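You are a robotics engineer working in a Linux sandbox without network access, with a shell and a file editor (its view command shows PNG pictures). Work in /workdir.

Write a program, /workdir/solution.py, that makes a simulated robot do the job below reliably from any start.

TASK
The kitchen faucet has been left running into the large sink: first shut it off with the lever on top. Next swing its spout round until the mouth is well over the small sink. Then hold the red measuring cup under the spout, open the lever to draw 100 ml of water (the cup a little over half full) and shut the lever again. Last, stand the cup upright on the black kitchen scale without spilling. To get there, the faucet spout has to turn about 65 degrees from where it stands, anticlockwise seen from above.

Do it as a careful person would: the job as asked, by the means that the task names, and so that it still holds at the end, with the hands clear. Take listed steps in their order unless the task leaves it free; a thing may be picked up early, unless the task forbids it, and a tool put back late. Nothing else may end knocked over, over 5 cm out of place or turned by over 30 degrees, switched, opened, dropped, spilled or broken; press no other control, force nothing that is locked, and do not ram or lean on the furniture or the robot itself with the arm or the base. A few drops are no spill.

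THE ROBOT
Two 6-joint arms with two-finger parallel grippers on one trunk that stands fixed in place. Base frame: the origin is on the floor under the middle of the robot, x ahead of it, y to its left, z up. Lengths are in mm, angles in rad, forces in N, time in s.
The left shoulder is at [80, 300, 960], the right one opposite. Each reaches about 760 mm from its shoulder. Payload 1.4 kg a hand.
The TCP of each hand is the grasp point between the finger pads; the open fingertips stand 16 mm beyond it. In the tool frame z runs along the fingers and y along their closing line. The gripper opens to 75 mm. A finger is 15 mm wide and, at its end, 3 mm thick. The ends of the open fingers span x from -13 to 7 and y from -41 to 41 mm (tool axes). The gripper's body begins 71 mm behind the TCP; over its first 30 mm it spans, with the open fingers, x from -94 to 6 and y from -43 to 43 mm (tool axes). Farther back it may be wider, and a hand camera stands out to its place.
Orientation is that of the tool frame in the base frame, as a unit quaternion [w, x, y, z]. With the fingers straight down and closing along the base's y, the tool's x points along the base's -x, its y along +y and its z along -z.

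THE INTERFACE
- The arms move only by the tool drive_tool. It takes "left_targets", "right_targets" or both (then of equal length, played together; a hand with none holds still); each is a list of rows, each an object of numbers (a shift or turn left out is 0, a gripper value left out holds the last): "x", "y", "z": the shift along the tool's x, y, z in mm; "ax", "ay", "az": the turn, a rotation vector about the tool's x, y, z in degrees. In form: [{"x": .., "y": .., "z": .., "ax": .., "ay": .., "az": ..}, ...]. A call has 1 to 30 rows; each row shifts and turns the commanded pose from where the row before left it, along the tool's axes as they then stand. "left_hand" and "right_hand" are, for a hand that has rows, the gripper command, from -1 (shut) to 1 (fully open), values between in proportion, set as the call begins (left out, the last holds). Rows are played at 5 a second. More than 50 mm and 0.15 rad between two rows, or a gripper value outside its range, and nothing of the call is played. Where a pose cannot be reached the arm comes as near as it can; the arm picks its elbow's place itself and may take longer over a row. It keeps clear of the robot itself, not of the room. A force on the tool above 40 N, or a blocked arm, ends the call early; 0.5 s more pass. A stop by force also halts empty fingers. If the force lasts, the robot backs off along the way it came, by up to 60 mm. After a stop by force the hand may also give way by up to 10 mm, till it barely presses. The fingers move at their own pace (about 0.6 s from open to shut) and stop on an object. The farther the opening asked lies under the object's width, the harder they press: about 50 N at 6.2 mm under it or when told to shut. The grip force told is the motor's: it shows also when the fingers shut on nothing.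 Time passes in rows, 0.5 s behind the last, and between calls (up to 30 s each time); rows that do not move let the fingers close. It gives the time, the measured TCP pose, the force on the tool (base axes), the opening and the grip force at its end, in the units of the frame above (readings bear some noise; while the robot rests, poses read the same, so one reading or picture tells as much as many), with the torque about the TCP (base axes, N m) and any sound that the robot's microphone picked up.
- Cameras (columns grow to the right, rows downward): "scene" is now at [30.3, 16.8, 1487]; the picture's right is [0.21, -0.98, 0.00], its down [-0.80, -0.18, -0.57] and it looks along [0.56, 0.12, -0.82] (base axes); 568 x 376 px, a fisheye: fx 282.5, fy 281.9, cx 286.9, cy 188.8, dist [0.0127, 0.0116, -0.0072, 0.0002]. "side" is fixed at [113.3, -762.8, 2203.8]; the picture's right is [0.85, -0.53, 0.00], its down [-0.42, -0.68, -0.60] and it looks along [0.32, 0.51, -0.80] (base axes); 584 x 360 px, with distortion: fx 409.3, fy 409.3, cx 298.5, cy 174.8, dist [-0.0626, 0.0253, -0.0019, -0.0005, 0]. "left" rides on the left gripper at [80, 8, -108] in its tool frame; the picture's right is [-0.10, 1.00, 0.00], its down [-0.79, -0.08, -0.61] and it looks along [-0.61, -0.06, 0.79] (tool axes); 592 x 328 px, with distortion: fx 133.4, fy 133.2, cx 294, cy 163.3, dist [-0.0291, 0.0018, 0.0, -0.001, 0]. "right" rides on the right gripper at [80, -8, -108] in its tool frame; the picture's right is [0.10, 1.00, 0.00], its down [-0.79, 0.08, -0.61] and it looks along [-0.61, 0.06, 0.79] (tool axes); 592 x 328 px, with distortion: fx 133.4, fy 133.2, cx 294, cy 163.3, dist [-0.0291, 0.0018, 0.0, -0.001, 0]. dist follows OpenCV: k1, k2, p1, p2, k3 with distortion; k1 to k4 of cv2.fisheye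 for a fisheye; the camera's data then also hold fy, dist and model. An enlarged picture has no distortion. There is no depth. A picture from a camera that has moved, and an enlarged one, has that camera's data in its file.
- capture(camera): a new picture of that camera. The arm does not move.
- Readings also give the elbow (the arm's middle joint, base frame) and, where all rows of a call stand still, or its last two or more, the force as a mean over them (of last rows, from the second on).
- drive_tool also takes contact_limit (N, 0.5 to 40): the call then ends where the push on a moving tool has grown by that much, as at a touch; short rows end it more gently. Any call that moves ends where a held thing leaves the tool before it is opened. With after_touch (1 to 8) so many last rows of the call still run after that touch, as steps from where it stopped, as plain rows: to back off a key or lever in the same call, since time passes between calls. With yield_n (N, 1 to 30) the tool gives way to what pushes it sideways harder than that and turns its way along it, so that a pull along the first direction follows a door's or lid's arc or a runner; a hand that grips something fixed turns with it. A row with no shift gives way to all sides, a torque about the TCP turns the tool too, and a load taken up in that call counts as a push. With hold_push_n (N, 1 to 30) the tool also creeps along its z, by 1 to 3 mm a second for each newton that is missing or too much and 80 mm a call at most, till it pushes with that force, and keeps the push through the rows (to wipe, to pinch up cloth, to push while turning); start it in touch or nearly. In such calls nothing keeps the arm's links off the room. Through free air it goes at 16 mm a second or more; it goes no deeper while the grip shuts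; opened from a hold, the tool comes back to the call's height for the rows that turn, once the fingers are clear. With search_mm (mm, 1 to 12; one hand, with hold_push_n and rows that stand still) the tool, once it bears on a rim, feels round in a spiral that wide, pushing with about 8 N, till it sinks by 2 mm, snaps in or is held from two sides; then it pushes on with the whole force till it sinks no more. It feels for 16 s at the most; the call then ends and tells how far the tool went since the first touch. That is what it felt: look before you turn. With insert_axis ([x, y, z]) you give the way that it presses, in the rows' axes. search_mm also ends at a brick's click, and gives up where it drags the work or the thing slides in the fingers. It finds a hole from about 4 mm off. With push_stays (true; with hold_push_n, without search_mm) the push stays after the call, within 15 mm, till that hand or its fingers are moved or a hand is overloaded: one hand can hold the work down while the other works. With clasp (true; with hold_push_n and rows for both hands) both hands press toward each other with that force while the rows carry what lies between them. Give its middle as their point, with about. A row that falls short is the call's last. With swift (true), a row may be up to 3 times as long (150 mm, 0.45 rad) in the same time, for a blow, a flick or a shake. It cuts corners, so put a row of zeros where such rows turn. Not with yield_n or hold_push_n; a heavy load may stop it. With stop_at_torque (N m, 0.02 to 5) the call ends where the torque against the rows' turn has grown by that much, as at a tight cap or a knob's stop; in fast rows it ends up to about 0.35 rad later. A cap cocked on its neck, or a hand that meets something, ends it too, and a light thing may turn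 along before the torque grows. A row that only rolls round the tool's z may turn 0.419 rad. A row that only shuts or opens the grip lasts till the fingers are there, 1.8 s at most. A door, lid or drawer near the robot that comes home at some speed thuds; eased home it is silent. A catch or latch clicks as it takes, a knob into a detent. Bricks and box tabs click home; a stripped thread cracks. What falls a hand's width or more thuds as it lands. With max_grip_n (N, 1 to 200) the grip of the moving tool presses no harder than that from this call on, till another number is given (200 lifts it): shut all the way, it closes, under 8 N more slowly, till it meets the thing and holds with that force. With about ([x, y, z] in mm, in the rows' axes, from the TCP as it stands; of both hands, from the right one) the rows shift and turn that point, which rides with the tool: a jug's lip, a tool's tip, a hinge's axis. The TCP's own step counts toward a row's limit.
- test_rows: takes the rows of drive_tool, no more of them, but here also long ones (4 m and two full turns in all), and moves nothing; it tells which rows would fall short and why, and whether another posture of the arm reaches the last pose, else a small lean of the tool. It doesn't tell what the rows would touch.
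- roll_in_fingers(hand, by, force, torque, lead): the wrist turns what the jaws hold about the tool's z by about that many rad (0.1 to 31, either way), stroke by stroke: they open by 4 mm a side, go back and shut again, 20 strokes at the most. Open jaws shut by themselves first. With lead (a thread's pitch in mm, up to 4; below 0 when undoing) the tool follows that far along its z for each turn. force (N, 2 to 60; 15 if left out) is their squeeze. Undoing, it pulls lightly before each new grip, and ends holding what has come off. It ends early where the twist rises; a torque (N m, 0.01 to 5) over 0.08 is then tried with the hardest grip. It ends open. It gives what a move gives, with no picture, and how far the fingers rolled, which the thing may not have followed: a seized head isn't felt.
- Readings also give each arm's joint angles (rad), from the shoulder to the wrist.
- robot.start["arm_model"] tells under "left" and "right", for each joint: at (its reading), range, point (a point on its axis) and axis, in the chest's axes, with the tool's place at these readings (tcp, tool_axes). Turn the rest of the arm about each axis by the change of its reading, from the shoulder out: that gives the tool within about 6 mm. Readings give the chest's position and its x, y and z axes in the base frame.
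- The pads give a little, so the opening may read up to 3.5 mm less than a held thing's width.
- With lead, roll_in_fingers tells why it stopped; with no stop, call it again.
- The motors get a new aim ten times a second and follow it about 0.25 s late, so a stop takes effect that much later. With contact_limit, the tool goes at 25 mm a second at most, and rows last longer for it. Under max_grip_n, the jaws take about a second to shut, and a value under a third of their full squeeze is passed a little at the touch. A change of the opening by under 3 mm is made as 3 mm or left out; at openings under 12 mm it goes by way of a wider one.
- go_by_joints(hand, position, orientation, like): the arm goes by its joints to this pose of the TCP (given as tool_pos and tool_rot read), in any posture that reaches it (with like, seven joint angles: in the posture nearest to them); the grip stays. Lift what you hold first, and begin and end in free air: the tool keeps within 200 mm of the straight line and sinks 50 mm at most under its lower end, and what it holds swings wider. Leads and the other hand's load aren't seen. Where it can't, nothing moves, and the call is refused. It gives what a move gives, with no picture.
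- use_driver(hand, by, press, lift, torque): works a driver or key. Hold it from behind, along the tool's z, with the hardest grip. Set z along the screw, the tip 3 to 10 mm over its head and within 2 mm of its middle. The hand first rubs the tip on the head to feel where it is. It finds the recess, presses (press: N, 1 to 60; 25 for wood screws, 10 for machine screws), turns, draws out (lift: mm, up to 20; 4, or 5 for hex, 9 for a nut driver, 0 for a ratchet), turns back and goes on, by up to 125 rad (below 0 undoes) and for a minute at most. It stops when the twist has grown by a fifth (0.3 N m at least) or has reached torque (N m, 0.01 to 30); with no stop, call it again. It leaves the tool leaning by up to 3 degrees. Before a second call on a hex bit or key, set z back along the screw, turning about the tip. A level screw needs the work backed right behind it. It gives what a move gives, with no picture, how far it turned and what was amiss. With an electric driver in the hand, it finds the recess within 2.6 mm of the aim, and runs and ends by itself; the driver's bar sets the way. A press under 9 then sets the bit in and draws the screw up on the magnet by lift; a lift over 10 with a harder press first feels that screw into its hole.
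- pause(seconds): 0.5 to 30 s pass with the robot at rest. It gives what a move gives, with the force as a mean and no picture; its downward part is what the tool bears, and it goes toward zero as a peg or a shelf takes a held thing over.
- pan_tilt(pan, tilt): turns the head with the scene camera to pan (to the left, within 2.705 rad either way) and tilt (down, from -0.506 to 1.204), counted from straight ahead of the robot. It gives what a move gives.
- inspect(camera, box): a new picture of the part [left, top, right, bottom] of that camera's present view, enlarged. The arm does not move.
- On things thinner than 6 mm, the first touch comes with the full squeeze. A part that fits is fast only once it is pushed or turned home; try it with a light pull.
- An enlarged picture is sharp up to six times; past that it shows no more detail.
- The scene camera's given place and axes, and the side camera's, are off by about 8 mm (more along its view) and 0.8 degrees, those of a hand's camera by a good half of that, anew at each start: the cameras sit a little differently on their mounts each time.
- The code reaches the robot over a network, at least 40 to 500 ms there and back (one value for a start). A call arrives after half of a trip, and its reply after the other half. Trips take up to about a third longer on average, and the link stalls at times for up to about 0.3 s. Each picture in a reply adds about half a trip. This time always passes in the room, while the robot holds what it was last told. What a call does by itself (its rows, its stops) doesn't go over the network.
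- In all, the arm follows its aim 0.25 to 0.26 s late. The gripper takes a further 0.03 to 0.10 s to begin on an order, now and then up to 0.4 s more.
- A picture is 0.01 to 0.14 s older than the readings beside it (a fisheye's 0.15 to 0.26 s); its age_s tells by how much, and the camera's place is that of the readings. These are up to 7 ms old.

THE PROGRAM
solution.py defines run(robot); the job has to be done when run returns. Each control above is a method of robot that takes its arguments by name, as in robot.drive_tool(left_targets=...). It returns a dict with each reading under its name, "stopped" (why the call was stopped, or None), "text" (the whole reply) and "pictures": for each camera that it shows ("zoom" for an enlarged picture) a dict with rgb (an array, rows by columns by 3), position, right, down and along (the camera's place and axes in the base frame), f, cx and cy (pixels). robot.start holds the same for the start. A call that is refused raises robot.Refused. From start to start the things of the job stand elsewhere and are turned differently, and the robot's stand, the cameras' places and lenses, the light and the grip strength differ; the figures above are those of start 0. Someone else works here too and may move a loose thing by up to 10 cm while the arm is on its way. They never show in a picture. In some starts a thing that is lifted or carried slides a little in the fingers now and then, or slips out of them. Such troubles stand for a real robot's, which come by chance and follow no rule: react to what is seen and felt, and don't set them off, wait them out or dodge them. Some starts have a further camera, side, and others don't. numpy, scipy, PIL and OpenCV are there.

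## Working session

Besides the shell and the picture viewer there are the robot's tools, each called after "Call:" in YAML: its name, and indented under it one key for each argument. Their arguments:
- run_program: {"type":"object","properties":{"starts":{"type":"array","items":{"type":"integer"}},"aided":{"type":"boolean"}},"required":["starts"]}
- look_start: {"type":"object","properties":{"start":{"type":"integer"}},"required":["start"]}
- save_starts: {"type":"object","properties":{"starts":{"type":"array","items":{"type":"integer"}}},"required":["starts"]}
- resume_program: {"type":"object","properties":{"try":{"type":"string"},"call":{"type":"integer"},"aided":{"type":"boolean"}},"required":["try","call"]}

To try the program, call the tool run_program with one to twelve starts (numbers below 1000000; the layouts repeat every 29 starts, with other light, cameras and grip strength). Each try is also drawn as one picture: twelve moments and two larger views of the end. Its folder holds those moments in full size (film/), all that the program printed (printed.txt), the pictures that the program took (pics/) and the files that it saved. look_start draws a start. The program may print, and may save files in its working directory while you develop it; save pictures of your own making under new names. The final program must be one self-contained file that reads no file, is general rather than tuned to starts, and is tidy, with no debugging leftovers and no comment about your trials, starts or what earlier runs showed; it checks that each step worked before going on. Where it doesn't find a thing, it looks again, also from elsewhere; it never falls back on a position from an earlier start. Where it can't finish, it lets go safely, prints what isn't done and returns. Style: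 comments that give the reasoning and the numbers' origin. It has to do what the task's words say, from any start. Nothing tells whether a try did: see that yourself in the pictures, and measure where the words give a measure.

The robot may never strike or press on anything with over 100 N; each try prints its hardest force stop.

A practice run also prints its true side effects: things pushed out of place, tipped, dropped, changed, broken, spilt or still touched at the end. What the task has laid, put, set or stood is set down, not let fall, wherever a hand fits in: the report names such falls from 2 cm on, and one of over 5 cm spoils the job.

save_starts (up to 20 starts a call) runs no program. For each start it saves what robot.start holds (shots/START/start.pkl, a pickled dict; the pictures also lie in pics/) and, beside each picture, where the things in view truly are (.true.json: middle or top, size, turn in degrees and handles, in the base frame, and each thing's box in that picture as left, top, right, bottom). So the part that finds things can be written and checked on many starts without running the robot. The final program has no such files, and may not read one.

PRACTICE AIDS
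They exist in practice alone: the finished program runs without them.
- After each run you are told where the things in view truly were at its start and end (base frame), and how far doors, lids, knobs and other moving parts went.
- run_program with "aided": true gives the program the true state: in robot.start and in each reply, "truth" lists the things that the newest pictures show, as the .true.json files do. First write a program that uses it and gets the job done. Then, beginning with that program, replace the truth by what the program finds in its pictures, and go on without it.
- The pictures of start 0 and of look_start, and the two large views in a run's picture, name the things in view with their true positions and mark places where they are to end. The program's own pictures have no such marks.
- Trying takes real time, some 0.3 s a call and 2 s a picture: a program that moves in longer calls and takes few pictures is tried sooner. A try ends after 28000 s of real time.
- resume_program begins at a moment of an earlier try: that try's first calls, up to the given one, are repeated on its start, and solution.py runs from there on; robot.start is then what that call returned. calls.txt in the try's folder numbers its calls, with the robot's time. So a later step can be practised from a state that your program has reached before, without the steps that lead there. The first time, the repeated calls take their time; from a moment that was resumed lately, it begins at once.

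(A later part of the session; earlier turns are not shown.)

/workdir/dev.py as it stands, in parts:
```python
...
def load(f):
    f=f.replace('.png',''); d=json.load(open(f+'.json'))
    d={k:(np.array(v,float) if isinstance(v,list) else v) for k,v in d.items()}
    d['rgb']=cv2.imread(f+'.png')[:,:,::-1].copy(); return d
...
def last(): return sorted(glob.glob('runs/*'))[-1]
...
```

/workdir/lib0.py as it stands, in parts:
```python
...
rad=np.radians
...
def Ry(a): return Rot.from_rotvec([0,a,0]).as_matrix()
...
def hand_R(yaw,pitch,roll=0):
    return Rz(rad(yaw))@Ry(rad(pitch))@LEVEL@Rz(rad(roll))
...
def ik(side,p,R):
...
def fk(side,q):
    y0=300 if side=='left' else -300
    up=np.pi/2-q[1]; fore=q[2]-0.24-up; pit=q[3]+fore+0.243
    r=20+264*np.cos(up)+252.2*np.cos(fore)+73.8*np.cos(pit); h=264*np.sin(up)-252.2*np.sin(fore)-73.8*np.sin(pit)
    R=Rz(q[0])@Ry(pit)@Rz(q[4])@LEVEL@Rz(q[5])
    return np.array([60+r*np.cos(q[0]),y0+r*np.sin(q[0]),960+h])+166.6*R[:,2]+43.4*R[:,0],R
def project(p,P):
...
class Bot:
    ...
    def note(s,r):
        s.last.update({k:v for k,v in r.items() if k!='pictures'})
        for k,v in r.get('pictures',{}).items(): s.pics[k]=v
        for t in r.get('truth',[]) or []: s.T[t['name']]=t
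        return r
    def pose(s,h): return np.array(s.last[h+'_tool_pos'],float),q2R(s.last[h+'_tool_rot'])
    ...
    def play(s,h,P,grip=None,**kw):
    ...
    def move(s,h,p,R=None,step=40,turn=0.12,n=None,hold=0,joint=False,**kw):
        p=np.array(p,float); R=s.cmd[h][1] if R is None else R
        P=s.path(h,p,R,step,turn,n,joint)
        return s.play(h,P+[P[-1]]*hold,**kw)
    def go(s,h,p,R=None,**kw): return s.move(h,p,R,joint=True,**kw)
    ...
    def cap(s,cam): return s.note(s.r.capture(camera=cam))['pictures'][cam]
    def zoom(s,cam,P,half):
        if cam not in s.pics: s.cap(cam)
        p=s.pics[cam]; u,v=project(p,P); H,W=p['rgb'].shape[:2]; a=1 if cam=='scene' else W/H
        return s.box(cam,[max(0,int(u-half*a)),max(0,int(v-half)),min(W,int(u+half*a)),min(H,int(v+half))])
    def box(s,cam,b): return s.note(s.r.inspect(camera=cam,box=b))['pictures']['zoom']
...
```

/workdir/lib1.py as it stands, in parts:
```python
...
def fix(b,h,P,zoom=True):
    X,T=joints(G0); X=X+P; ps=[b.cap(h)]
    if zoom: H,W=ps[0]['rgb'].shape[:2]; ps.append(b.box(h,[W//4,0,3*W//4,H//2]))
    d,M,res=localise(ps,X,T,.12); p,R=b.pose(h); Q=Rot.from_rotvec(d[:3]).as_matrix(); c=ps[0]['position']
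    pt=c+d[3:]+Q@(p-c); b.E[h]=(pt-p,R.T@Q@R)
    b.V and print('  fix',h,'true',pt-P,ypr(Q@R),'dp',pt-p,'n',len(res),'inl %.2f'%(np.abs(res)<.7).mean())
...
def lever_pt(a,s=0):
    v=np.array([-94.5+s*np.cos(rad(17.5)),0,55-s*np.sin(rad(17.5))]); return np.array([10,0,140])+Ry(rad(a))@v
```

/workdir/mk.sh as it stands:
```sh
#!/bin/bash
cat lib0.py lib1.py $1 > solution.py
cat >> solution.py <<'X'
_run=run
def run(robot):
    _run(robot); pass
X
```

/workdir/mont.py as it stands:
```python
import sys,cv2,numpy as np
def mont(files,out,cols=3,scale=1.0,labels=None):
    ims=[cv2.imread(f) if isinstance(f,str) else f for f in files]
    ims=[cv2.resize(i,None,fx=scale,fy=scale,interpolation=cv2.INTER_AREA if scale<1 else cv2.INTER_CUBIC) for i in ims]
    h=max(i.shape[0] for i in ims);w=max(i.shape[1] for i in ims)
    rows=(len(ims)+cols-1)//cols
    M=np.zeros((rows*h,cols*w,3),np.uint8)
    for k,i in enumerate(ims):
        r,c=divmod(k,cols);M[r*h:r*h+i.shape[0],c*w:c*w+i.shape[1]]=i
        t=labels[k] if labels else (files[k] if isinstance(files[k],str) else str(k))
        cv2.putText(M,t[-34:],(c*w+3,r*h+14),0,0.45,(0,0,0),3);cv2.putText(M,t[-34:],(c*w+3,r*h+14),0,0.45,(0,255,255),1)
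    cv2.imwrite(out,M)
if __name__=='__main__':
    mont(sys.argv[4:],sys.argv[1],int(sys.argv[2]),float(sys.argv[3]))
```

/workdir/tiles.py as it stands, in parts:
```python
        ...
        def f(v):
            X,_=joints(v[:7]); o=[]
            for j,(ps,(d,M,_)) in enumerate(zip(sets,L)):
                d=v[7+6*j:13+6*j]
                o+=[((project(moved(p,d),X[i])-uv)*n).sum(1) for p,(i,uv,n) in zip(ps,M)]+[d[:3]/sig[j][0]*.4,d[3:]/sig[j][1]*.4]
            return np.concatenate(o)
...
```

View /workdir/v/a.png

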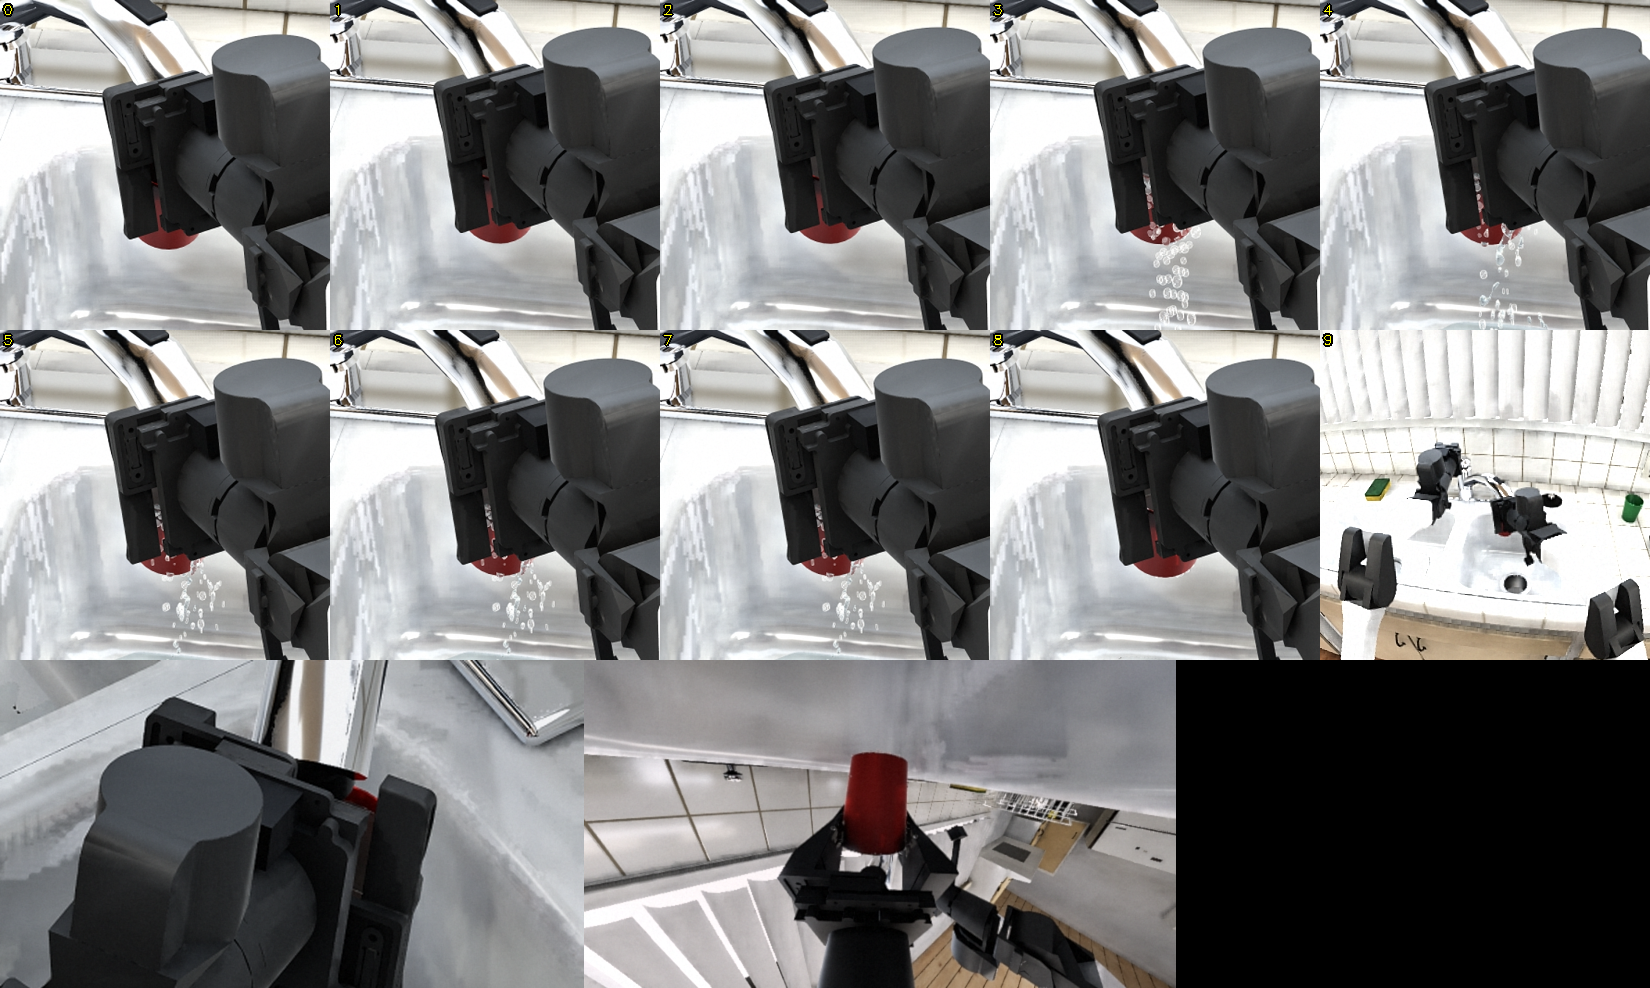

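```bash
cd /workdir
awk '$2>104 && $2<108.5' runs/009_start0/calls.txt
cat > e6.py <<'E'
def sp(a,r,z): return np.array([-r*np.cos(rad(a)),-r*np.sin(rad(a)),z])
def run(robot):
    robot.start.update(robot.pause(seconds=0.5)); b=Bot(robot)
    P=np.array([845,250,910.]); N=P+sp(45,230,0)
    b.cmd['right']=(np.array([681.9,89,940.6]),hand_R(32.4,17.4,-.8)); b.cmd['left']=(np.array([777.1,251.8,1105.5]),hand_R(-2.1,-11.6,-.5))
    yaw=32.; R=hand_R(yaw,14); f=np.array([np.cos(rad(yaw)),np.sin(rad(yaw)),0]); H=N+[0,0,12]-f*3
    b.move('right',H,R); b.V=True; fix(b,'right',P); b.V=False; b.zoom('side',N+[0,0,60],30)
    p0,R0=b.cmd['left']; L=lambda a:(p0+lever_pt(a,10)-lever_pt(0,10),R0@Ry(rad(max(a,0))*.5))
    b.play('left',[L(-4)])
    V=np.array([470,-20,1020.])
    for k in range(4):
        b.move('right',H-f*70+[0,0,30],R); b.go('right',H-f*130+[0,0,130],hand_R(yaw+10,26)); b.go('right',V,hand_R(95,28)); 
        b.cap('scene'); b.zoom('scene',V+[0,0,0],24); b.zoom('side',V,20)
        if k==3: break
        b.go('right',H-f*130+[0,0,130],hand_R(yaw+10,26)); b.go('right',H-f*70+[0,0,20],R); b.move('right',H,R)
        b.play('left',[L(4),L(10)]+[L(10)]*4); t0=b.last['clock']; b.cap('left'); print('lever',b.T['faucet lever']['now'],t0)
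        b.zoom('right',N+[0,0,70],20)
        b.play('left',[L(3),L(-4)]); b.cap('left'); print('lever',b.T['faucet lever']['now'],b.last['clock'])
    S=np.array([618,-456,928.]); R=hand_R(-15,28)
    b.go('right',S+[0,0,110],R); b.move('right',S+[0,0,52],R); b.move('right',S+[0,0,52],R,hold=4,grip=1); b.move('right',S+[-80,20,100],R)
    b.go('right',[330,-460,1180],hand_R(-30,35)); b.note(robot.pan_tilt(pan=-.6,tilt=.8)); b.cap('scene'); b.zoom('scene',S+[-30,0,20],40)
E
./mk.sh e6.py
```

```text
137 105.9 s drive_tool
138 106.1 s capture
139 106.3 s inspect
140 106.6 s capture
141 107.8 s drive_tool
142 107.9 s capture
```

Call:
resume_program:
  try: "009_start0"
  call: 140
  aided: true

```text
start 0: the program ran to its end; ended at 174 s after 63 calls; force stops 0; side effects: tap lever is still touched; picture: runs/010_start0/film.png
truly, at the start (base frame, mm): faucet lever middle [839.0, 250.0, 1071.0], turned to 20.0 degrees (shut 0.0, open 32.0); faucet spout middle [743.0, 291.0, 1029.0], turned to -22.0 degrees (shut -22.0, open 62.0); measuring cup middle [582.0, -193.0, 949.0], turned -49.0 degrees; kitchen scale pan top [618.0, -456.0, 928.0], turned -90.0 degrees; kitchen scale tare button middle [514.0, -511.0, 929.0], slid to -0.0 (shut 0.0, open 2.0); kitchen scale middle [600.0, -456.0, 919.0], turned -90.0 degrees; sponge drawer middle [592.0, -415.0, 675.0], slid to 0.0 (shut 0.0, open 390.0)
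truly, at the end (base frame, mm): faucet lever middle [833.0, 250.0, 1065.0], turned to 0.7 degrees (shut 0.0, open 32.0); faucet spout middle [767.0, 173.0, 1029.0], turned to 44.5 degrees (shut -22.0, open 62.0); measuring cup middle [610.0, -452.0, 967.0], turned -84.0 degrees; kitchen scale pan top [618.0, -456.0, 928.0], turned -90.0 degrees; kitchen scale tare button middle [514.0, -511.0, 929.0], slid to -0.0 (shut 0.0, open 2.0); sink stopper middle [855.0, -50.0, 924.0], turned 0.0 degrees; kitchen scale middle [600.0, -456.0, 919.0], turned -90.0 degrees; sponge middle [835.0, 610.0, 925.0]
truly, parts that move: faucet lever turns from 0 (shut) to 32 (open) degrees: 20 at the start, 0 to 20 on the way, 0.7 at the end; faucet spout turns from -22 (shut) to 62 (open) degrees: -22 at the start, -22 to 44.5 on the way, 44.5 at the end; kitchen scale tare button slides from 0 (shut) to 2 (open) mm: -0 at the start, -0 to -0 on the way, -0 at the end; sponge drawer slides from 0 (shut) to 390 (open) mm: 0 at the start, 0 to 0 on the way, 0 at the end; disposal switch turns from 0 (shut) to 36 (open) degrees: -0 at the start, -0 to -0 on the way, -0 at the end
  fix right true [-168.1 -161.8   10.5] [32.  14.7  0.3] dp [-6.1  2.6 -5.9] n 146 inl 0.98
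lever 7.1 124.2
lever 0.2 125.8
lever 7.7 139.3
lever 0.1 140.9
lever 7.8 154.3
lever 1.9 155.9
```

```bash
cd /workdir; python3 - <<'E'
from dev import *
F=sorted(glob.glob(last()+'/pics/*zoom.png')); print(len(F))
def sq(f):
    i=cv2.imread(f); h,w=i.shape[:2]; m=min(h,w); return cv2.resize(i[:,(w-m)//2:(w+m)//2],(330,330),interpolation=cv2.INTER_AREA)
mont([sq(f) for f in F],'v/a.png',5,1,[f[-12:] for f in F])
E
```

```text
14
```

View /workdir/v/a.png

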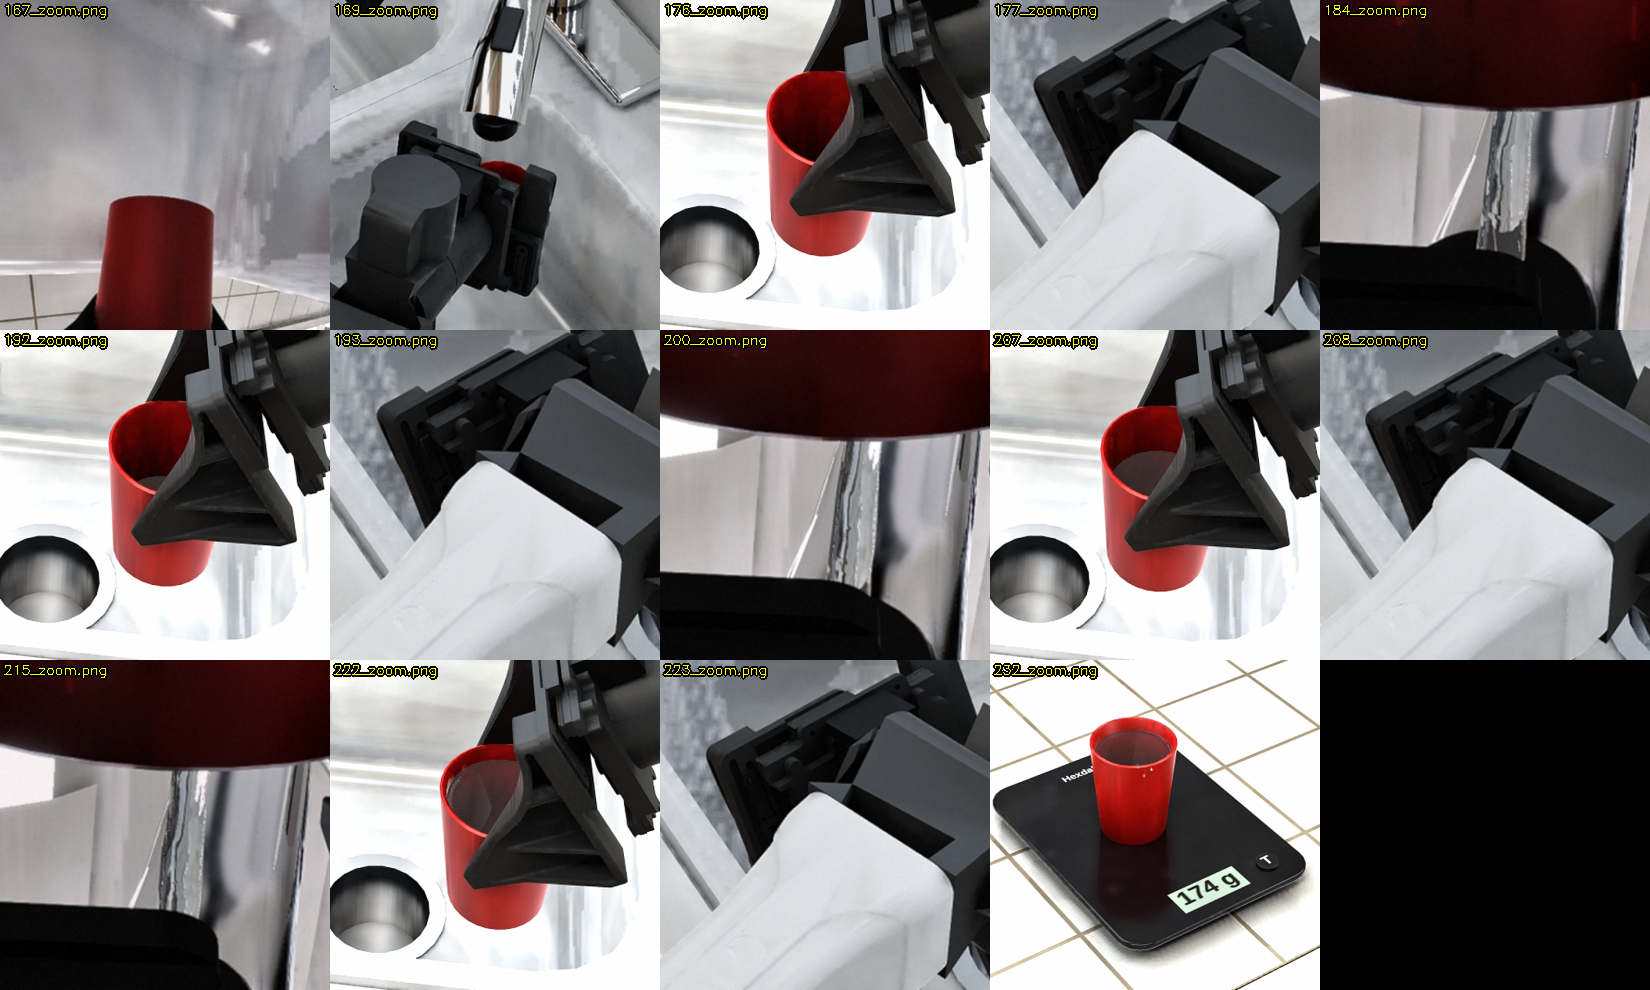

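```bash
cd /workdir
python3 - <<'E'
from lib0 import *
import itertools
lo=np.array([-2.5,-1.5,.3,-1.48,-1.48,-2.0]);hi=np.array([2.5,2,3.0,1.48,1.48,2.0])
cam=np.array([35,0,1490.]); out=[]
for x,y,z,yaw in itertools.product(range(250,480,30),range(-250,101,50),(1000,1030,1060,1100),range(70,171,10)):
    p=np.array([x,y,z*1.]); k=ik('right',p,hand_R(yaw,26))
    if (k['q']>lo).all() and (k['q']<hi).all() and k['slack']>10:
        d=p-cam; rel=yaw-np.degrees(np.arctan2(d[1],d[0])); el=np.degrees(np.arctan2(-d[2],np.hypot(d[0],d[1])))
        if el>53: out.append((round(rel),round(el),x,y,z,yaw,np.round(k['q'],2).tolist()))
out.sort(reverse=True)
for o in out[:10]+[o for o in out if o[4]>=1030 and o[2]>=310][:8]: print(o)
E
cat > e7.py <<'E'
def run(robot):
    b=Bot(robot)
    for h,y in(('left',1),('right',-1)):
        p,R=b.cmd[h]
        if p[2]<980: b.move(h,[p[0],p[1],990])
        b.go(h,[330,y*480,1180],hand_R(y*25,20))
        p=b.cap(h); c=project(p,b.pose(h)[0]); b.box(h,[int(c[0])-72,int(c[1])-30,int(c[0])+72,int(c[1])+50])
    b.note(robot.pan_tilt(pan=-.1,tilt=.75)); b.cap('scene')
    b.box('scene',[60,40,340,320]);b.box('scene',[250,60,530,340])
    r=robot.capture(camera='scene'); T={t['name']:t for t in r['truth'] if t.get('yaw')!=0}
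    b.zoom('scene',T['measuring cup']['centre'],24); b.zoom('scene',np.array(T['faucet spout']['pivot'])+[-80,30,130],55)
E
./mk.sh e7.py
```

```text
(135, 64, 250, -100, 1000, 110, [0.32, -0.07, 2.03, 1.24, 1.12, -1.64])
(135, 63, 250, -100, 1030, 110, [0.32, -0.08, 1.92, 1.36, 1.12, -1.64])
(135, 62, 250, -150, 1000, 100, [0.1, -0.17, 2.12, 1.34, 1.11, -1.74])
(135, 60, 250, -150, 1030, 100, [0.1, -0.18, 2.01, 1.46, 1.11, -1.74])
(133, 66, 250, -50, 1000, 120, [0.49, 0.09, 1.86, 1.25, 1.12, -1.64])
(133, 64, 250, -50, 1030, 120, [0.49, 0.08, 1.76, 1.36, 1.12, -1.64])
(132, 63, 280, -50, 1000, 120, [0.45, 0.22, 1.72, 1.35, 1.11, -1.74])
(132, 62, 280, -100, 1000, 110, [0.28, 0.06, 1.9, 1.31, 1.11, -1.72])
(132, 61, 280, -50, 1030, 120, [0.45, 0.21, 1.61, 1.47, 1.11, -1.74])
(132, 60, 280, -100, 1030, 110, [0.28, 0.05, 1.79, 1.43, 1.11, -1.72])
(120, 59, 310, 0, 1030, 120, [0.53, 0.36, 1.42, 1.34, 1.12, -1.55])
(120, 59, 310, -50, 1030, 110, [0.41, 0.15, 1.68, 1.19, 1.11, -1.44])
(120, 58, 310, -100, 1030, 100, [0.26, -0.01, 1.86, 1.13, 1.11, -1.39])
(120, 57, 310, 0, 1060, 120, [0.53, 0.37, 1.28, 1.46, 1.12, -1.55])
(120, 57, 310, -50, 1060, 110, [0.41, 0.16, 1.56, 1.31, 1.11, -1.44])
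(120, 56, 340, 0, 1030, 120, [0.5, 0.5, 1.22, 1.48, 1.12, -1.63])
(120, 56, 310, -100, 1060, 100, [0.26, -0.01, 1.73, 1.25, 1.11, -1.39])
(120, 54, 310, -50, 1100, 110, [0.41, 0.19, 1.36, 1.47, 1.11, -1.44])
```

Call:
run_program:
  starts: [3,15,18,27]
  aided: true

```text
start 3: the program ran to its end; ended at 10 s after 13 calls; force stops 0; side effects: none; picture: runs/011_start3/film.png
truly, at the start (base frame, mm): faucet lever middle [789.0, 250.0, 1071.0], turned to 20.0 degrees (shut 0.0, open 32.0); faucet spout middle [693.0, 291.0, 1029.0], turned to -22.0 degrees (shut -22.0, open 62.0); measuring cup middle [502.0, -221.0, 949.0], turned -180.0 degrees; kitchen scale pan top [645.0, -380.0, 928.0], turned -90.0 degrees; kitchen scale tare button middle [541.0, -435.0, 929.0], slid to -0.0 (shut 0.0, open 2.0); kitchen scale middle [627.0, -380.0, 919.0], turned -90.0 degrees; lime peel middle [435.0, -817.0, 923.0], turned 15.0 degrees
truly, at the end (base frame, mm): faucet lever middle [789.0, 250.0, 1071.0], turned to 20.0 degrees (shut 0.0, open 32.0); faucet spout middle [693.0, 291.0, 1029.0], turned to -22.0 degrees (shut -22.0, open 62.0); measuring cup middle [502.0, -221.0, 949.0], turned -180.0 degrees; kitchen scale pan top [645.0, -380.0, 928.0], turned -90.0 degrees; kitchen scale tare button middle [541.0, -435.0, 929.0], slid to -0.0 (shut 0.0, open 2.0); kitchen scale middle [627.0, -380.0, 919.0], turned -90.0 degrees; lime peel middle [435.0, -817.0, 923.0], turned 15.0 degrees
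truly, parts that move: faucet lever turns from 0 (shut) to 32 (open) degrees: 20 at the start, 20 to 20 on the way, 20 at the end; faucet spout turns from -22 (shut) to 62 (open) degrees: -22 at the start, -22 to -22 on the way, -22 at the end; kitchen scale tare button slides from 0 (shut) to 2 (open) mm: -0 at the start, -0 to -0 on the way, -0 at the end

start 15: the program ran to its end; ended at 10 s after 13 calls; force stops 0; side effects: none; picture: runs/011_start15/film.png
truly, at the start (base frame, mm): faucet lever middle [789.0, 350.0, 1071.0], turned to 20.0 degrees (shut 0.0, open 32.0); faucet spout middle [693.0, 391.0, 1029.0], turned to -22.0 degrees (shut -22.0, open 62.0); measuring cup middle [388.0, -186.0, 949.0], turned 28.0 degrees; kitchen scale pan top [568.0, -364.0, 928.0], turned -90.0 degrees; kitchen scale tare button middle [464.0, -419.0, 929.0], slid to -0.0 (shut 0.0, open 2.0); kitchen scale middle [550.0, -364.0, 919.0], turned -90.0 degrees; lime peel middle [435.0, -717.0, 923.0], turned 15.0 degrees; orange peel middle [409.0, -765.0, 923.0], turned 14.0 degrees; dessert plate middle [435.0, -750.0, 920.0], turned 0.0 degrees; orange peel middle [463.0, -762.0, 922.0], turned 74.0 degrees
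truly, at the end (base frame, mm): faucet lever middle [789.0, 350.0, 1071.0], turned to 20.0 degrees (shut 0.0, open 32.0); faucet spout middle [693.0, 391.0, 1029.0], turned to -22.0 degrees (shut -22.0, open 62.0); measuring cup middle [388.0, -186.0, 949.0], turned 28.0 degrees; kitchen scale pan top [568.0, -364.0, 928.0], turned -90.0 degrees; kitchen scale tare button middle [464.0, -419.0, 929.0], slid to -0.0 (shut 0.0, open 2.0); kitchen scale middle [550.0, -364.0, 919.0], turned -90.0 degrees; lime peel middle [435.0, -717.0, 923.0], turned 15.0 degrees; dessert plate middle [435.0, -750.0, 920.0], turned 0.0 degrees; orange peel middle [409.0, -765.0, 923.0], turned 14.0 degrees; orange peel middle [463.0, -762.0, 922.0], turned 74.0 degrees
truly, parts that move: faucet lever turns from 0 (shut) to 32 (open) degrees: 20 at the start, 20 to 20 on the way, 20 at the end; faucet spout turns from -22 (shut) to 62 (open) degrees: -22 at the start, -22 to -22 on the way, -22 at the end; kitchen scale tare button slides from 0 (shut) to 2 (open) mm: -0 at the start, -0 to -0 on the way, -0 at the end

start 18: the program ran to its end; ended at 13 s after 13 calls; force stops 0; side effects: none; picture: runs/011_start18/film.png
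truly, at the start (base frame, mm): faucet lever middle [789.0, 200.0, 1071.0], turned to 20.0 degrees (shut 0.0, open 32.0); faucet spout middle [693.0, 241.0, 1029.0], turned to -22.0 degrees (shut -22.0, open 62.0); measuring cup middle [604.0, -350.0, 949.0], turned -7.0 degrees; kitchen scale pan top [568.0, -560.0, 928.0], turned -90.0 degrees; kitchen scale tare button middle [464.0, -615.0, 929.0], slid to -0.0 (shut 0.0, open 2.0); kitchen scale middle [550.0, -560.0, 919.0], turned -90.0 degrees
truly, at the end (base frame, mm): faucet lever middle [789.0, 200.0, 1071.0], turned to 20.0 degrees (shut 0.0, open 32.0); faucet spout middle [693.0, 241.0, 1029.0], turned to -22.0 degrees (shut -22.0, open 62.0); measuring cup middle [604.0, -350.0, 949.0], turned -7.0 degrees; kitchen scale pan top [568.0, -560.0, 928.0], turned -90.0 degrees; kitchen scale tare button middle [464.0, -615.0, 929.0], slid to -0.0 (shut 0.0, open 2.0); kitchen scale middle [550.0, -560.0, 919.0], turned -90.0 degrees
truly, parts that move: faucet lever turns from 0 (shut) to 32 (open) degrees: 20 at the start, 20 to 20 on the way, 20 at the end; faucet spout turns from -22 (shut) to 62 (open) degrees: -22 at the start, -22 to -22 on the way, -22 at the end; kitchen scale tare button slides from 0 (shut) to 2 (open) mm: -0 at the start, -0 to -0 on the way, -0 at the end

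start 27: the program ran to its end; ended at 15 s after 13 calls; force stops 0; side effects: none; picture: runs/011_start27/film.png
truly, at the start (base frame, mm): faucet lever middle [739.0, 250.0, 1071.0], turned to 20.0 degrees (shut 0.0, open 32.0); faucet spout middle [643.0, 291.0, 1029.0], turned to -22.0 degrees (shut -22.0, open 62.0); measuring cup middle [602.0, -192.0, 949.0], turned -100.0 degrees; kitchen scale pan top [591.0, -380.0, 928.0], turned -90.0 degrees; kitchen scale tare button middle [487.0, -435.0, 929.0], slid to -0.0 (shut 0.0, open 2.0); kitchen scale middle [573.0, -380.0, 919.0], turned -90.0 degrees; lime peel middle [385.0, -817.0, 923.0], turned 15.0 degrees; dessert plate middle [385.0, -850.0, 920.0], turned 0.0 degrees; sponge drawer middle [492.0, -415.0, 675.0], slid to 0.0 (shut 0.0, open 390.0); orange peel middle [359.0, -865.0, 923.0], turned 14.0 degrees
truly, at the end (base frame, mm): faucet lever middle [739.0, 250.0, 1071.0], turned to 20.0 degrees (shut 0.0, open 32.0); faucet spout middle [643.0, 291.0, 1029.0], turned to -22.0 degrees (shut -22.0, open 62.0); measuring cup middle [602.0, -192.0, 949.0], turned -100.0 degrees; kitchen scale pan top [591.0, -380.0, 928.0], turned -90.0 degrees; kitchen scale tare button middle [487.0, -435.0, 929.0], slid to -0.0 (shut 0.0, open 2.0); kitchen scale middle [573.0, -380.0, 919.0], turned -90.0 degrees; lime peel middle [385.0, -817.0, 923.0], turned 15.0 degrees
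truly, parts that move: faucet lever turns from 0 (shut) to 32 (open) degrees: 20 at the start, 20 to 20 on the way, 20 at the end; faucet spout turns from -22 (shut) to 62 (open) degrees: -22 at the start, -22 to -22 on the way, -22 at the end; kitchen scale tare button slides from 0 (shut) to 2 (open) mm: -0 at the start, -0 to -0 on the way, -0 at the end; sponge drawer slides from 0 (shut) to 390 (open) mm: 0 at the start, 0 to 0 on the way, 0 at the end
```

```bash
cd /workdir
python3 - <<'E'
from dev import *
ims=[]
for run in sorted(glob.glob('runs/011_*'))[:3]:
    F=sorted(glob.glob(run+'/pics/*zoom.png'))[:2]
    for f,sy in zip(F,(1,-1)):
        p=load(f); im=p['rgb'][:,:,::-1].copy(); im=(255*(im/255.)**.6).astype(np.uint8)
        p['position']=np.array([80,8.*sy,-108]); al=np.array([-.61,-.06*sy,.79]); ri=np.array([-.1*sy,.995,0]); al/=np.linalg.norm(al); ri-=al*(ri@al); ri/=np.linalg.norm(ri); p.update(along=al,right=ri,down=np.cross(al,ri))
        for y in(37.5,-37.5,41,-41):
            for x in (7,-13):
                u=project(p,[x,y,16]); cv2.circle(im,(int(u[0]),int(u[1])),2,(0,0,255) if x>0 else (0,255,0),-1)
        ims.append(im)
mont([ims[i] for i in(0,2,4,1,3,5)],'v/a.png',3,1)
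E
```

```text
(no output)
```

View /workdir/v/a.png

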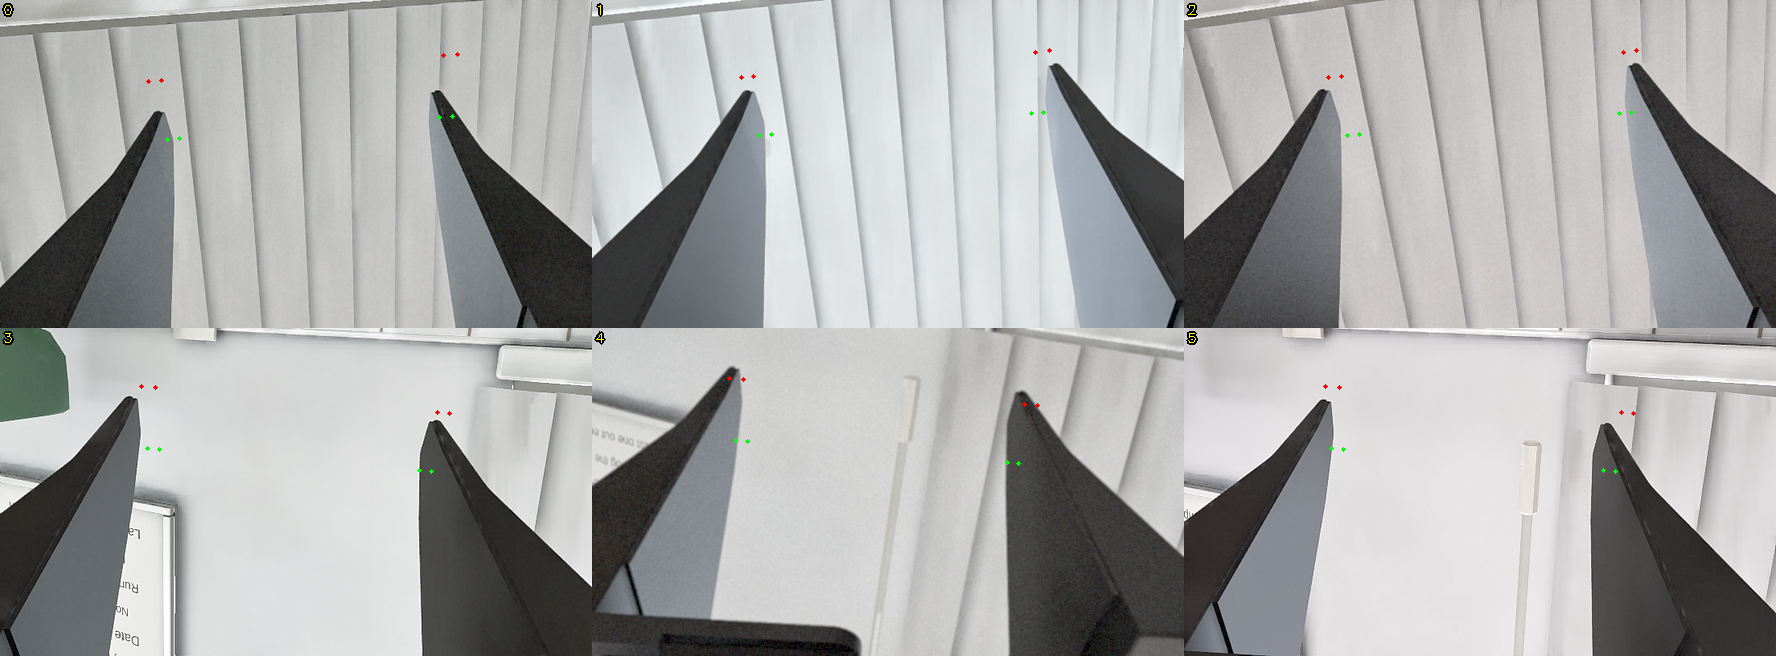

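```bash
cd /workdir
cat > e8.py <<'E'
def run(robot):
    b=Bot(robot); np.set_printoptions(precision=2)
    b.go('left',[330,460,1180],hand_R(30,35))
    for p,R in((np.array([560,300,1200.]),hand_R(0,-5)),):
        b.go('left',p,R); q=ik('left',p,R)['q']
        def st(tag,qc):
            qm=ik('left',*b.pose('left'))['q']; F=np.array(b.last['left_force']); print(tag,'lag',np.degrees(qc-qm),'pos',np.degrees(qm-q),F,b.last['left_torque'])
        st('arr',q)
        for d in (2,2.3,2.6,2,1.5,1,.5,0,-2,-2.3,-1,0):
            qc=q+rad(d); b.move('left',*fk('left',qc),step=20); st(d,qc)
        b.note(robot.pause(seconds=2)); st('pause',qc)
E
./mk.sh e8.py
```

```text
(no output)
```

Call:
run_program:
  starts: [4,7]

```text
start 4: the program ran to its end; ended at 20 s after 15 calls; force stops 0; side effects: none; picture: runs/012_start4/film.png
truly, at the start (base frame, mm): faucet lever middle [789.0, 250.0, 1071.0], turned to 20.0 degrees (shut 0.0, open 32.0); faucet spout middle [693.0, 291.0, 1029.0], turned to -22.0 degrees (shut -22.0, open 62.0); measuring cup middle [407.0, -208.0, 949.0], turned 54.0 degrees; kitchen scale pan top [479.0, -380.0, 928.0], turned -90.0 degrees; kitchen scale tare button middle [375.0, -435.0, 929.0], slid to -0.0 (shut 0.0, open 2.0); kitchen scale middle [461.0, -380.0, 919.0], turned -90.0 degrees; lime peel middle [435.0, -817.0, 923.0], turned 15.0 degrees
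truly, at the end (base frame, mm): faucet lever middle [789.0, 250.0, 1071.0], turned to 20.0 degrees (shut 0.0, open 32.0); faucet spout middle [693.0, 291.0, 1029.0], turned to -22.0 degrees (shut -22.0, open 62.0); measuring cup middle [407.0, -208.0, 949.0], turned 54.0 degrees; kitchen scale pan top [479.0, -380.0, 928.0], turned -90.0 degrees; kitchen scale tare button middle [375.0, -435.0, 929.0], slid to -0.0 (shut 0.0, open 2.0); kitchen scale middle [461.0, -380.0, 919.0], turned -90.0 degrees; lime peel middle [435.0, -817.0, 923.0], turned 15.0 degrees
truly, parts that move: faucet lever turns from 0 (shut) to 32 (open) degrees: 20 at the start, 20 to 20 on the way, 20 at the end; faucet spout turns from -22 (shut) to 62 (open) degrees: -22 at the start, -22 to -22 on the way, -22 at the end; kitchen scale tare button slides from 0 (shut) to 2 (open) mm: -0 at the start, -0 to -0 on the way, -0 at the end
arr lag [-0.02  0.6   0.59 -1.24  0.02 -0.16] pos [ 0.02 -0.6  -0.59  1.24 -0.02  0.16] [-2.2  0.4  0.6] [-0.04, 0.1, -0.06]
2 lag [0.3  0.63 0.17 0.43 0.14 0.22] pos [1.7  1.37 1.83 1.57 1.86 1.78] [-3.9  0.2 -0.6] [-0.1, -0.12, -0.03]
2.3 lag [0.27 0.7  0.22 0.16 0.19 0.44] pos [2.03 1.6  2.08 2.14 2.11 1.86] [ 0.2 -0.7  2.4] [0.0, 0.02, -0.03]
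2.6 lag [0.31 0.54 0.2  0.06 0.14 0.17] pos [2.29 2.06 2.4  2.54 2.46 2.43] [-0.2 -0.6  0.8] [-0.06, -0.04, 0.01]
2 lag [-0.06 -0.02 -0.4  -0.19 -0.11 -0.35] pos [2.06 2.02 2.4  2.19 2.11 2.35] [-3.4  1.1 -1.2] [0.01, 0.05, -0.05]
1.5 lag [-0.22 -0.55 -0.67 -0.36 -0.28 -0.2 ] pos [1.72 2.05 2.17 1.86 1.78 1.7 ] [-0.2  1.3 -3.5] [0.03, -0.03, 0.01]
1 lag [-0.34 -0.33 -0.84 -0.31 -0.17 -0.38] pos [1.34 1.33 1.84 1.31 1.17 1.38] [-0.1  0.2 -2.4] [0.03, -0.03, 0.02]
0.5 lag [-0.25 -0.41 -0.83 -0.31 -0.2  -0.47] pos [0.75 0.91 1.33 0.81 0.7  0.97] [-2.6  0.5 -2.9] [0.05, -0.02, -0.02]
0 lag [-0.18 -0.53 -0.78 -0.13 -0.13 -0.48] pos [0.18 0.53 0.78 0.13 0.13 0.48] [ 1.2  0.5 -2.5] [0.04, 0.01, 0.01]
-2 lag [-0.17 -0.35 -1.01 -0.11 -0.13 -0.45] pos [-1.83 -1.65 -0.99 -1.89 -1.87 -1.55] [-3.5  1.1 -5.2] [0.03, -0.08, 0.03]
-2.3 lag [-0.17 -0.34 -0.72 -0.29 -0.23 -0.19] pos [-2.13 -1.96 -1.58 -2.01 -2.07 -2.11] [ 0.7  1.  -4.1] [0.0, -0.07, -0.04]
-1 lag [ 0.21  0.79 -0.07  0.64  0.2   0.38] pos [-1.21 -1.79 -0.93 -1.64 -1.2  -1.38] [ 1.1 -1.3  2.8] [-0.05, 0.07, 0.01]
0 lag [0.15 0.66 0.24 0.42 0.24 0.25] pos [-0.15 -0.66 -0.24 -0.42 -0.24 -0.25] [ 0.8 -0.6  0.1] [-0.06, -0.11, 0.0]
pause lag [0.15 0.58 0.24 0.34 0.24 0.25] pos [-0.15 -0.58 -0.24 -0.34 -0.24 -0.25] [-1.  -1.6  1. ] [-0.04, -0.07, -0.01]

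start 7: the program ran to its end; ended at 21 s after 15 calls; force stops 0; side effects: none; picture: runs/012_start7/film.png
truly, at the start (base frame, mm): faucet lever middle [789.0, 200.0, 1071.0], turned to 20.0 degrees (shut 0.0, open 32.0); faucet spout middle [693.0, 241.0, 1029.0], turned to -22.0 degrees (shut -22.0, open 62.0); measuring cup middle [575.0, -289.0, 949.0], turned -178.0 degrees; kitchen scale pan top [568.0, -490.0, 928.0], turned -90.0 degrees; kitchen scale tare button middle [464.0, -545.0, 929.0], slid to -0.0 (shut 0.0, open 2.0); kitchen scale middle [550.0, -490.0, 919.0], turned -90.0 degrees
truly, at the end (base frame, mm): faucet lever middle [789.0, 200.0, 1071.0], turned to 20.0 degrees (shut 0.0, open 32.0); faucet spout middle [693.0, 241.0, 1029.0], turned to -22.0 degrees (shut -22.0, open 62.0); measuring cup middle [575.0, -289.0, 949.0], turned -178.0 degrees; kitchen scale pan top [568.0, -490.0, 928.0], turned -90.0 degrees; kitchen scale tare button middle [464.0, -545.0, 929.0], slid to -0.0 (shut 0.0, open 2.0); kitchen scale middle [550.0, -490.0, 919.0], turned -90.0 degrees; sponge middle [785.0, 560.0, 925.0]
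truly, parts that move: faucet lever turns from 0 (shut) to 32 (open) degrees: 20 at the start, 20 to 20 on the way, 20 at the end; faucet spout turns from -22 (shut) to 62 (open) degrees: -22 at the start, -22 to -22 on the way, -22 at the end; kitchen scale tare button slides from 0 (shut) to 2 (open) mm: -0 at the start, -0 to -0 on the way, -0 at the end
arr lag [ 0.1   0.77 -0.11 -0.23 -0.25 -0.18] pos [-0.1  -0.77  0.11  0.23  0.25  0.18] [-1.9  0.  -0.2] [0.06, 0.05, -0.02]
2 lag [ 0.47  0.49  0.42  0.31 -0.03  0.38] pos [1.53 1.51 1.58 1.69 2.03 1.62] [-0.5 -0.6  2.6] [-0.07, -0.01, -0.02]
2.3 lag [ 0.39  0.55  0.06  0.63 -0.1   0.28] pos [1.91 1.75 2.24 1.67 2.4  2.02] [ 0.3 -0.8  3.2] [-0.05, 0.01, -0.01]
2.6 lag [ 0.37  0.64 -0.09  0.97  0.03  0.25] pos [2.23 1.96 2.69 1.63 2.57 2.35] [ 0.  -1.   2.3] [-0.03, 0.02, -0.02]
2 lag [ 0.15 -0.02 -0.47  0.2  -0.64 -0.34] pos [1.85 2.02 2.47 1.8  2.64 2.34] [0.4 0.4 1.1] [0.02, 0.08, 0.03]
1.5 lag [-0.29 -0.46 -0.75 -0.27 -0.46 -0.44] pos [1.79 1.96 2.25 1.77 1.96 1.94] [ 0.8  0.6 -2.7] [0.05, 0.06, 0.02]
1 lag [-0.37 -0.62 -0.65 -0.21 -0.06 -0.46] pos [1.37 1.62 1.65 1.21 1.06 1.46] [ 1.   1.5 -2.2] [0.04, 0.04, 0.03]
0.5 lag [-0.26 -0.55 -0.64 -0.35 -0.1  -0.55] pos [0.76 1.05 1.14 0.85 0.6  1.05] [-0.7  1.1 -3.6] [0.07, -0.06, 0.01]
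0 lag [-0.17 -0.62 -0.39 -0.5  -0.39 -0.25] pos [0.17 0.62 0.39 0.5  0.39 0.25] [ 3.9 -0.3 -1.9] [0.08, 0.06, 0.06]
-2 lag [-0.12 -0.63 -0.34 -0.65 -0.61 -0.25] pos [-1.88 -1.37 -1.66 -1.35 -1.39 -1.75] [-3.6 -0.5 -3.3] [0.07, -0.03, 0.04]
-2.3 lag [-0.01 -0.56 -0.46 -0.43 -0.54 -0.23] pos [-2.29 -1.74 -1.84 -1.87 -1.76 -2.07] [ 0.5  0.7 -2.6] [0.05, -0.02, 0.06]
-1 lag [0.17 0.63 0.1  0.79 0.41 0.24] pos [-1.17 -1.63 -1.1  -1.79 -1.41 -1.24] [-2.2  0.   0.1] [-0.08, -0.07, -0.09]
0 lag [ 0.29  0.67 -0.04  0.86  0.09  0.39] pos [-0.29 -0.67  0.04 -0.86 -0.09 -0.39] [ 1.8 -0.2  2.8] [-0.06, -0.06, 0.03]
pause lag [ 0.23  0.62  0.03  0.68 -0.    0.23] pos [-0.23 -0.62 -0.03 -0.68  0.   -0.23] [ 0.4 -0.1  1.2] [-0.04, -0.05, -0.02]
```

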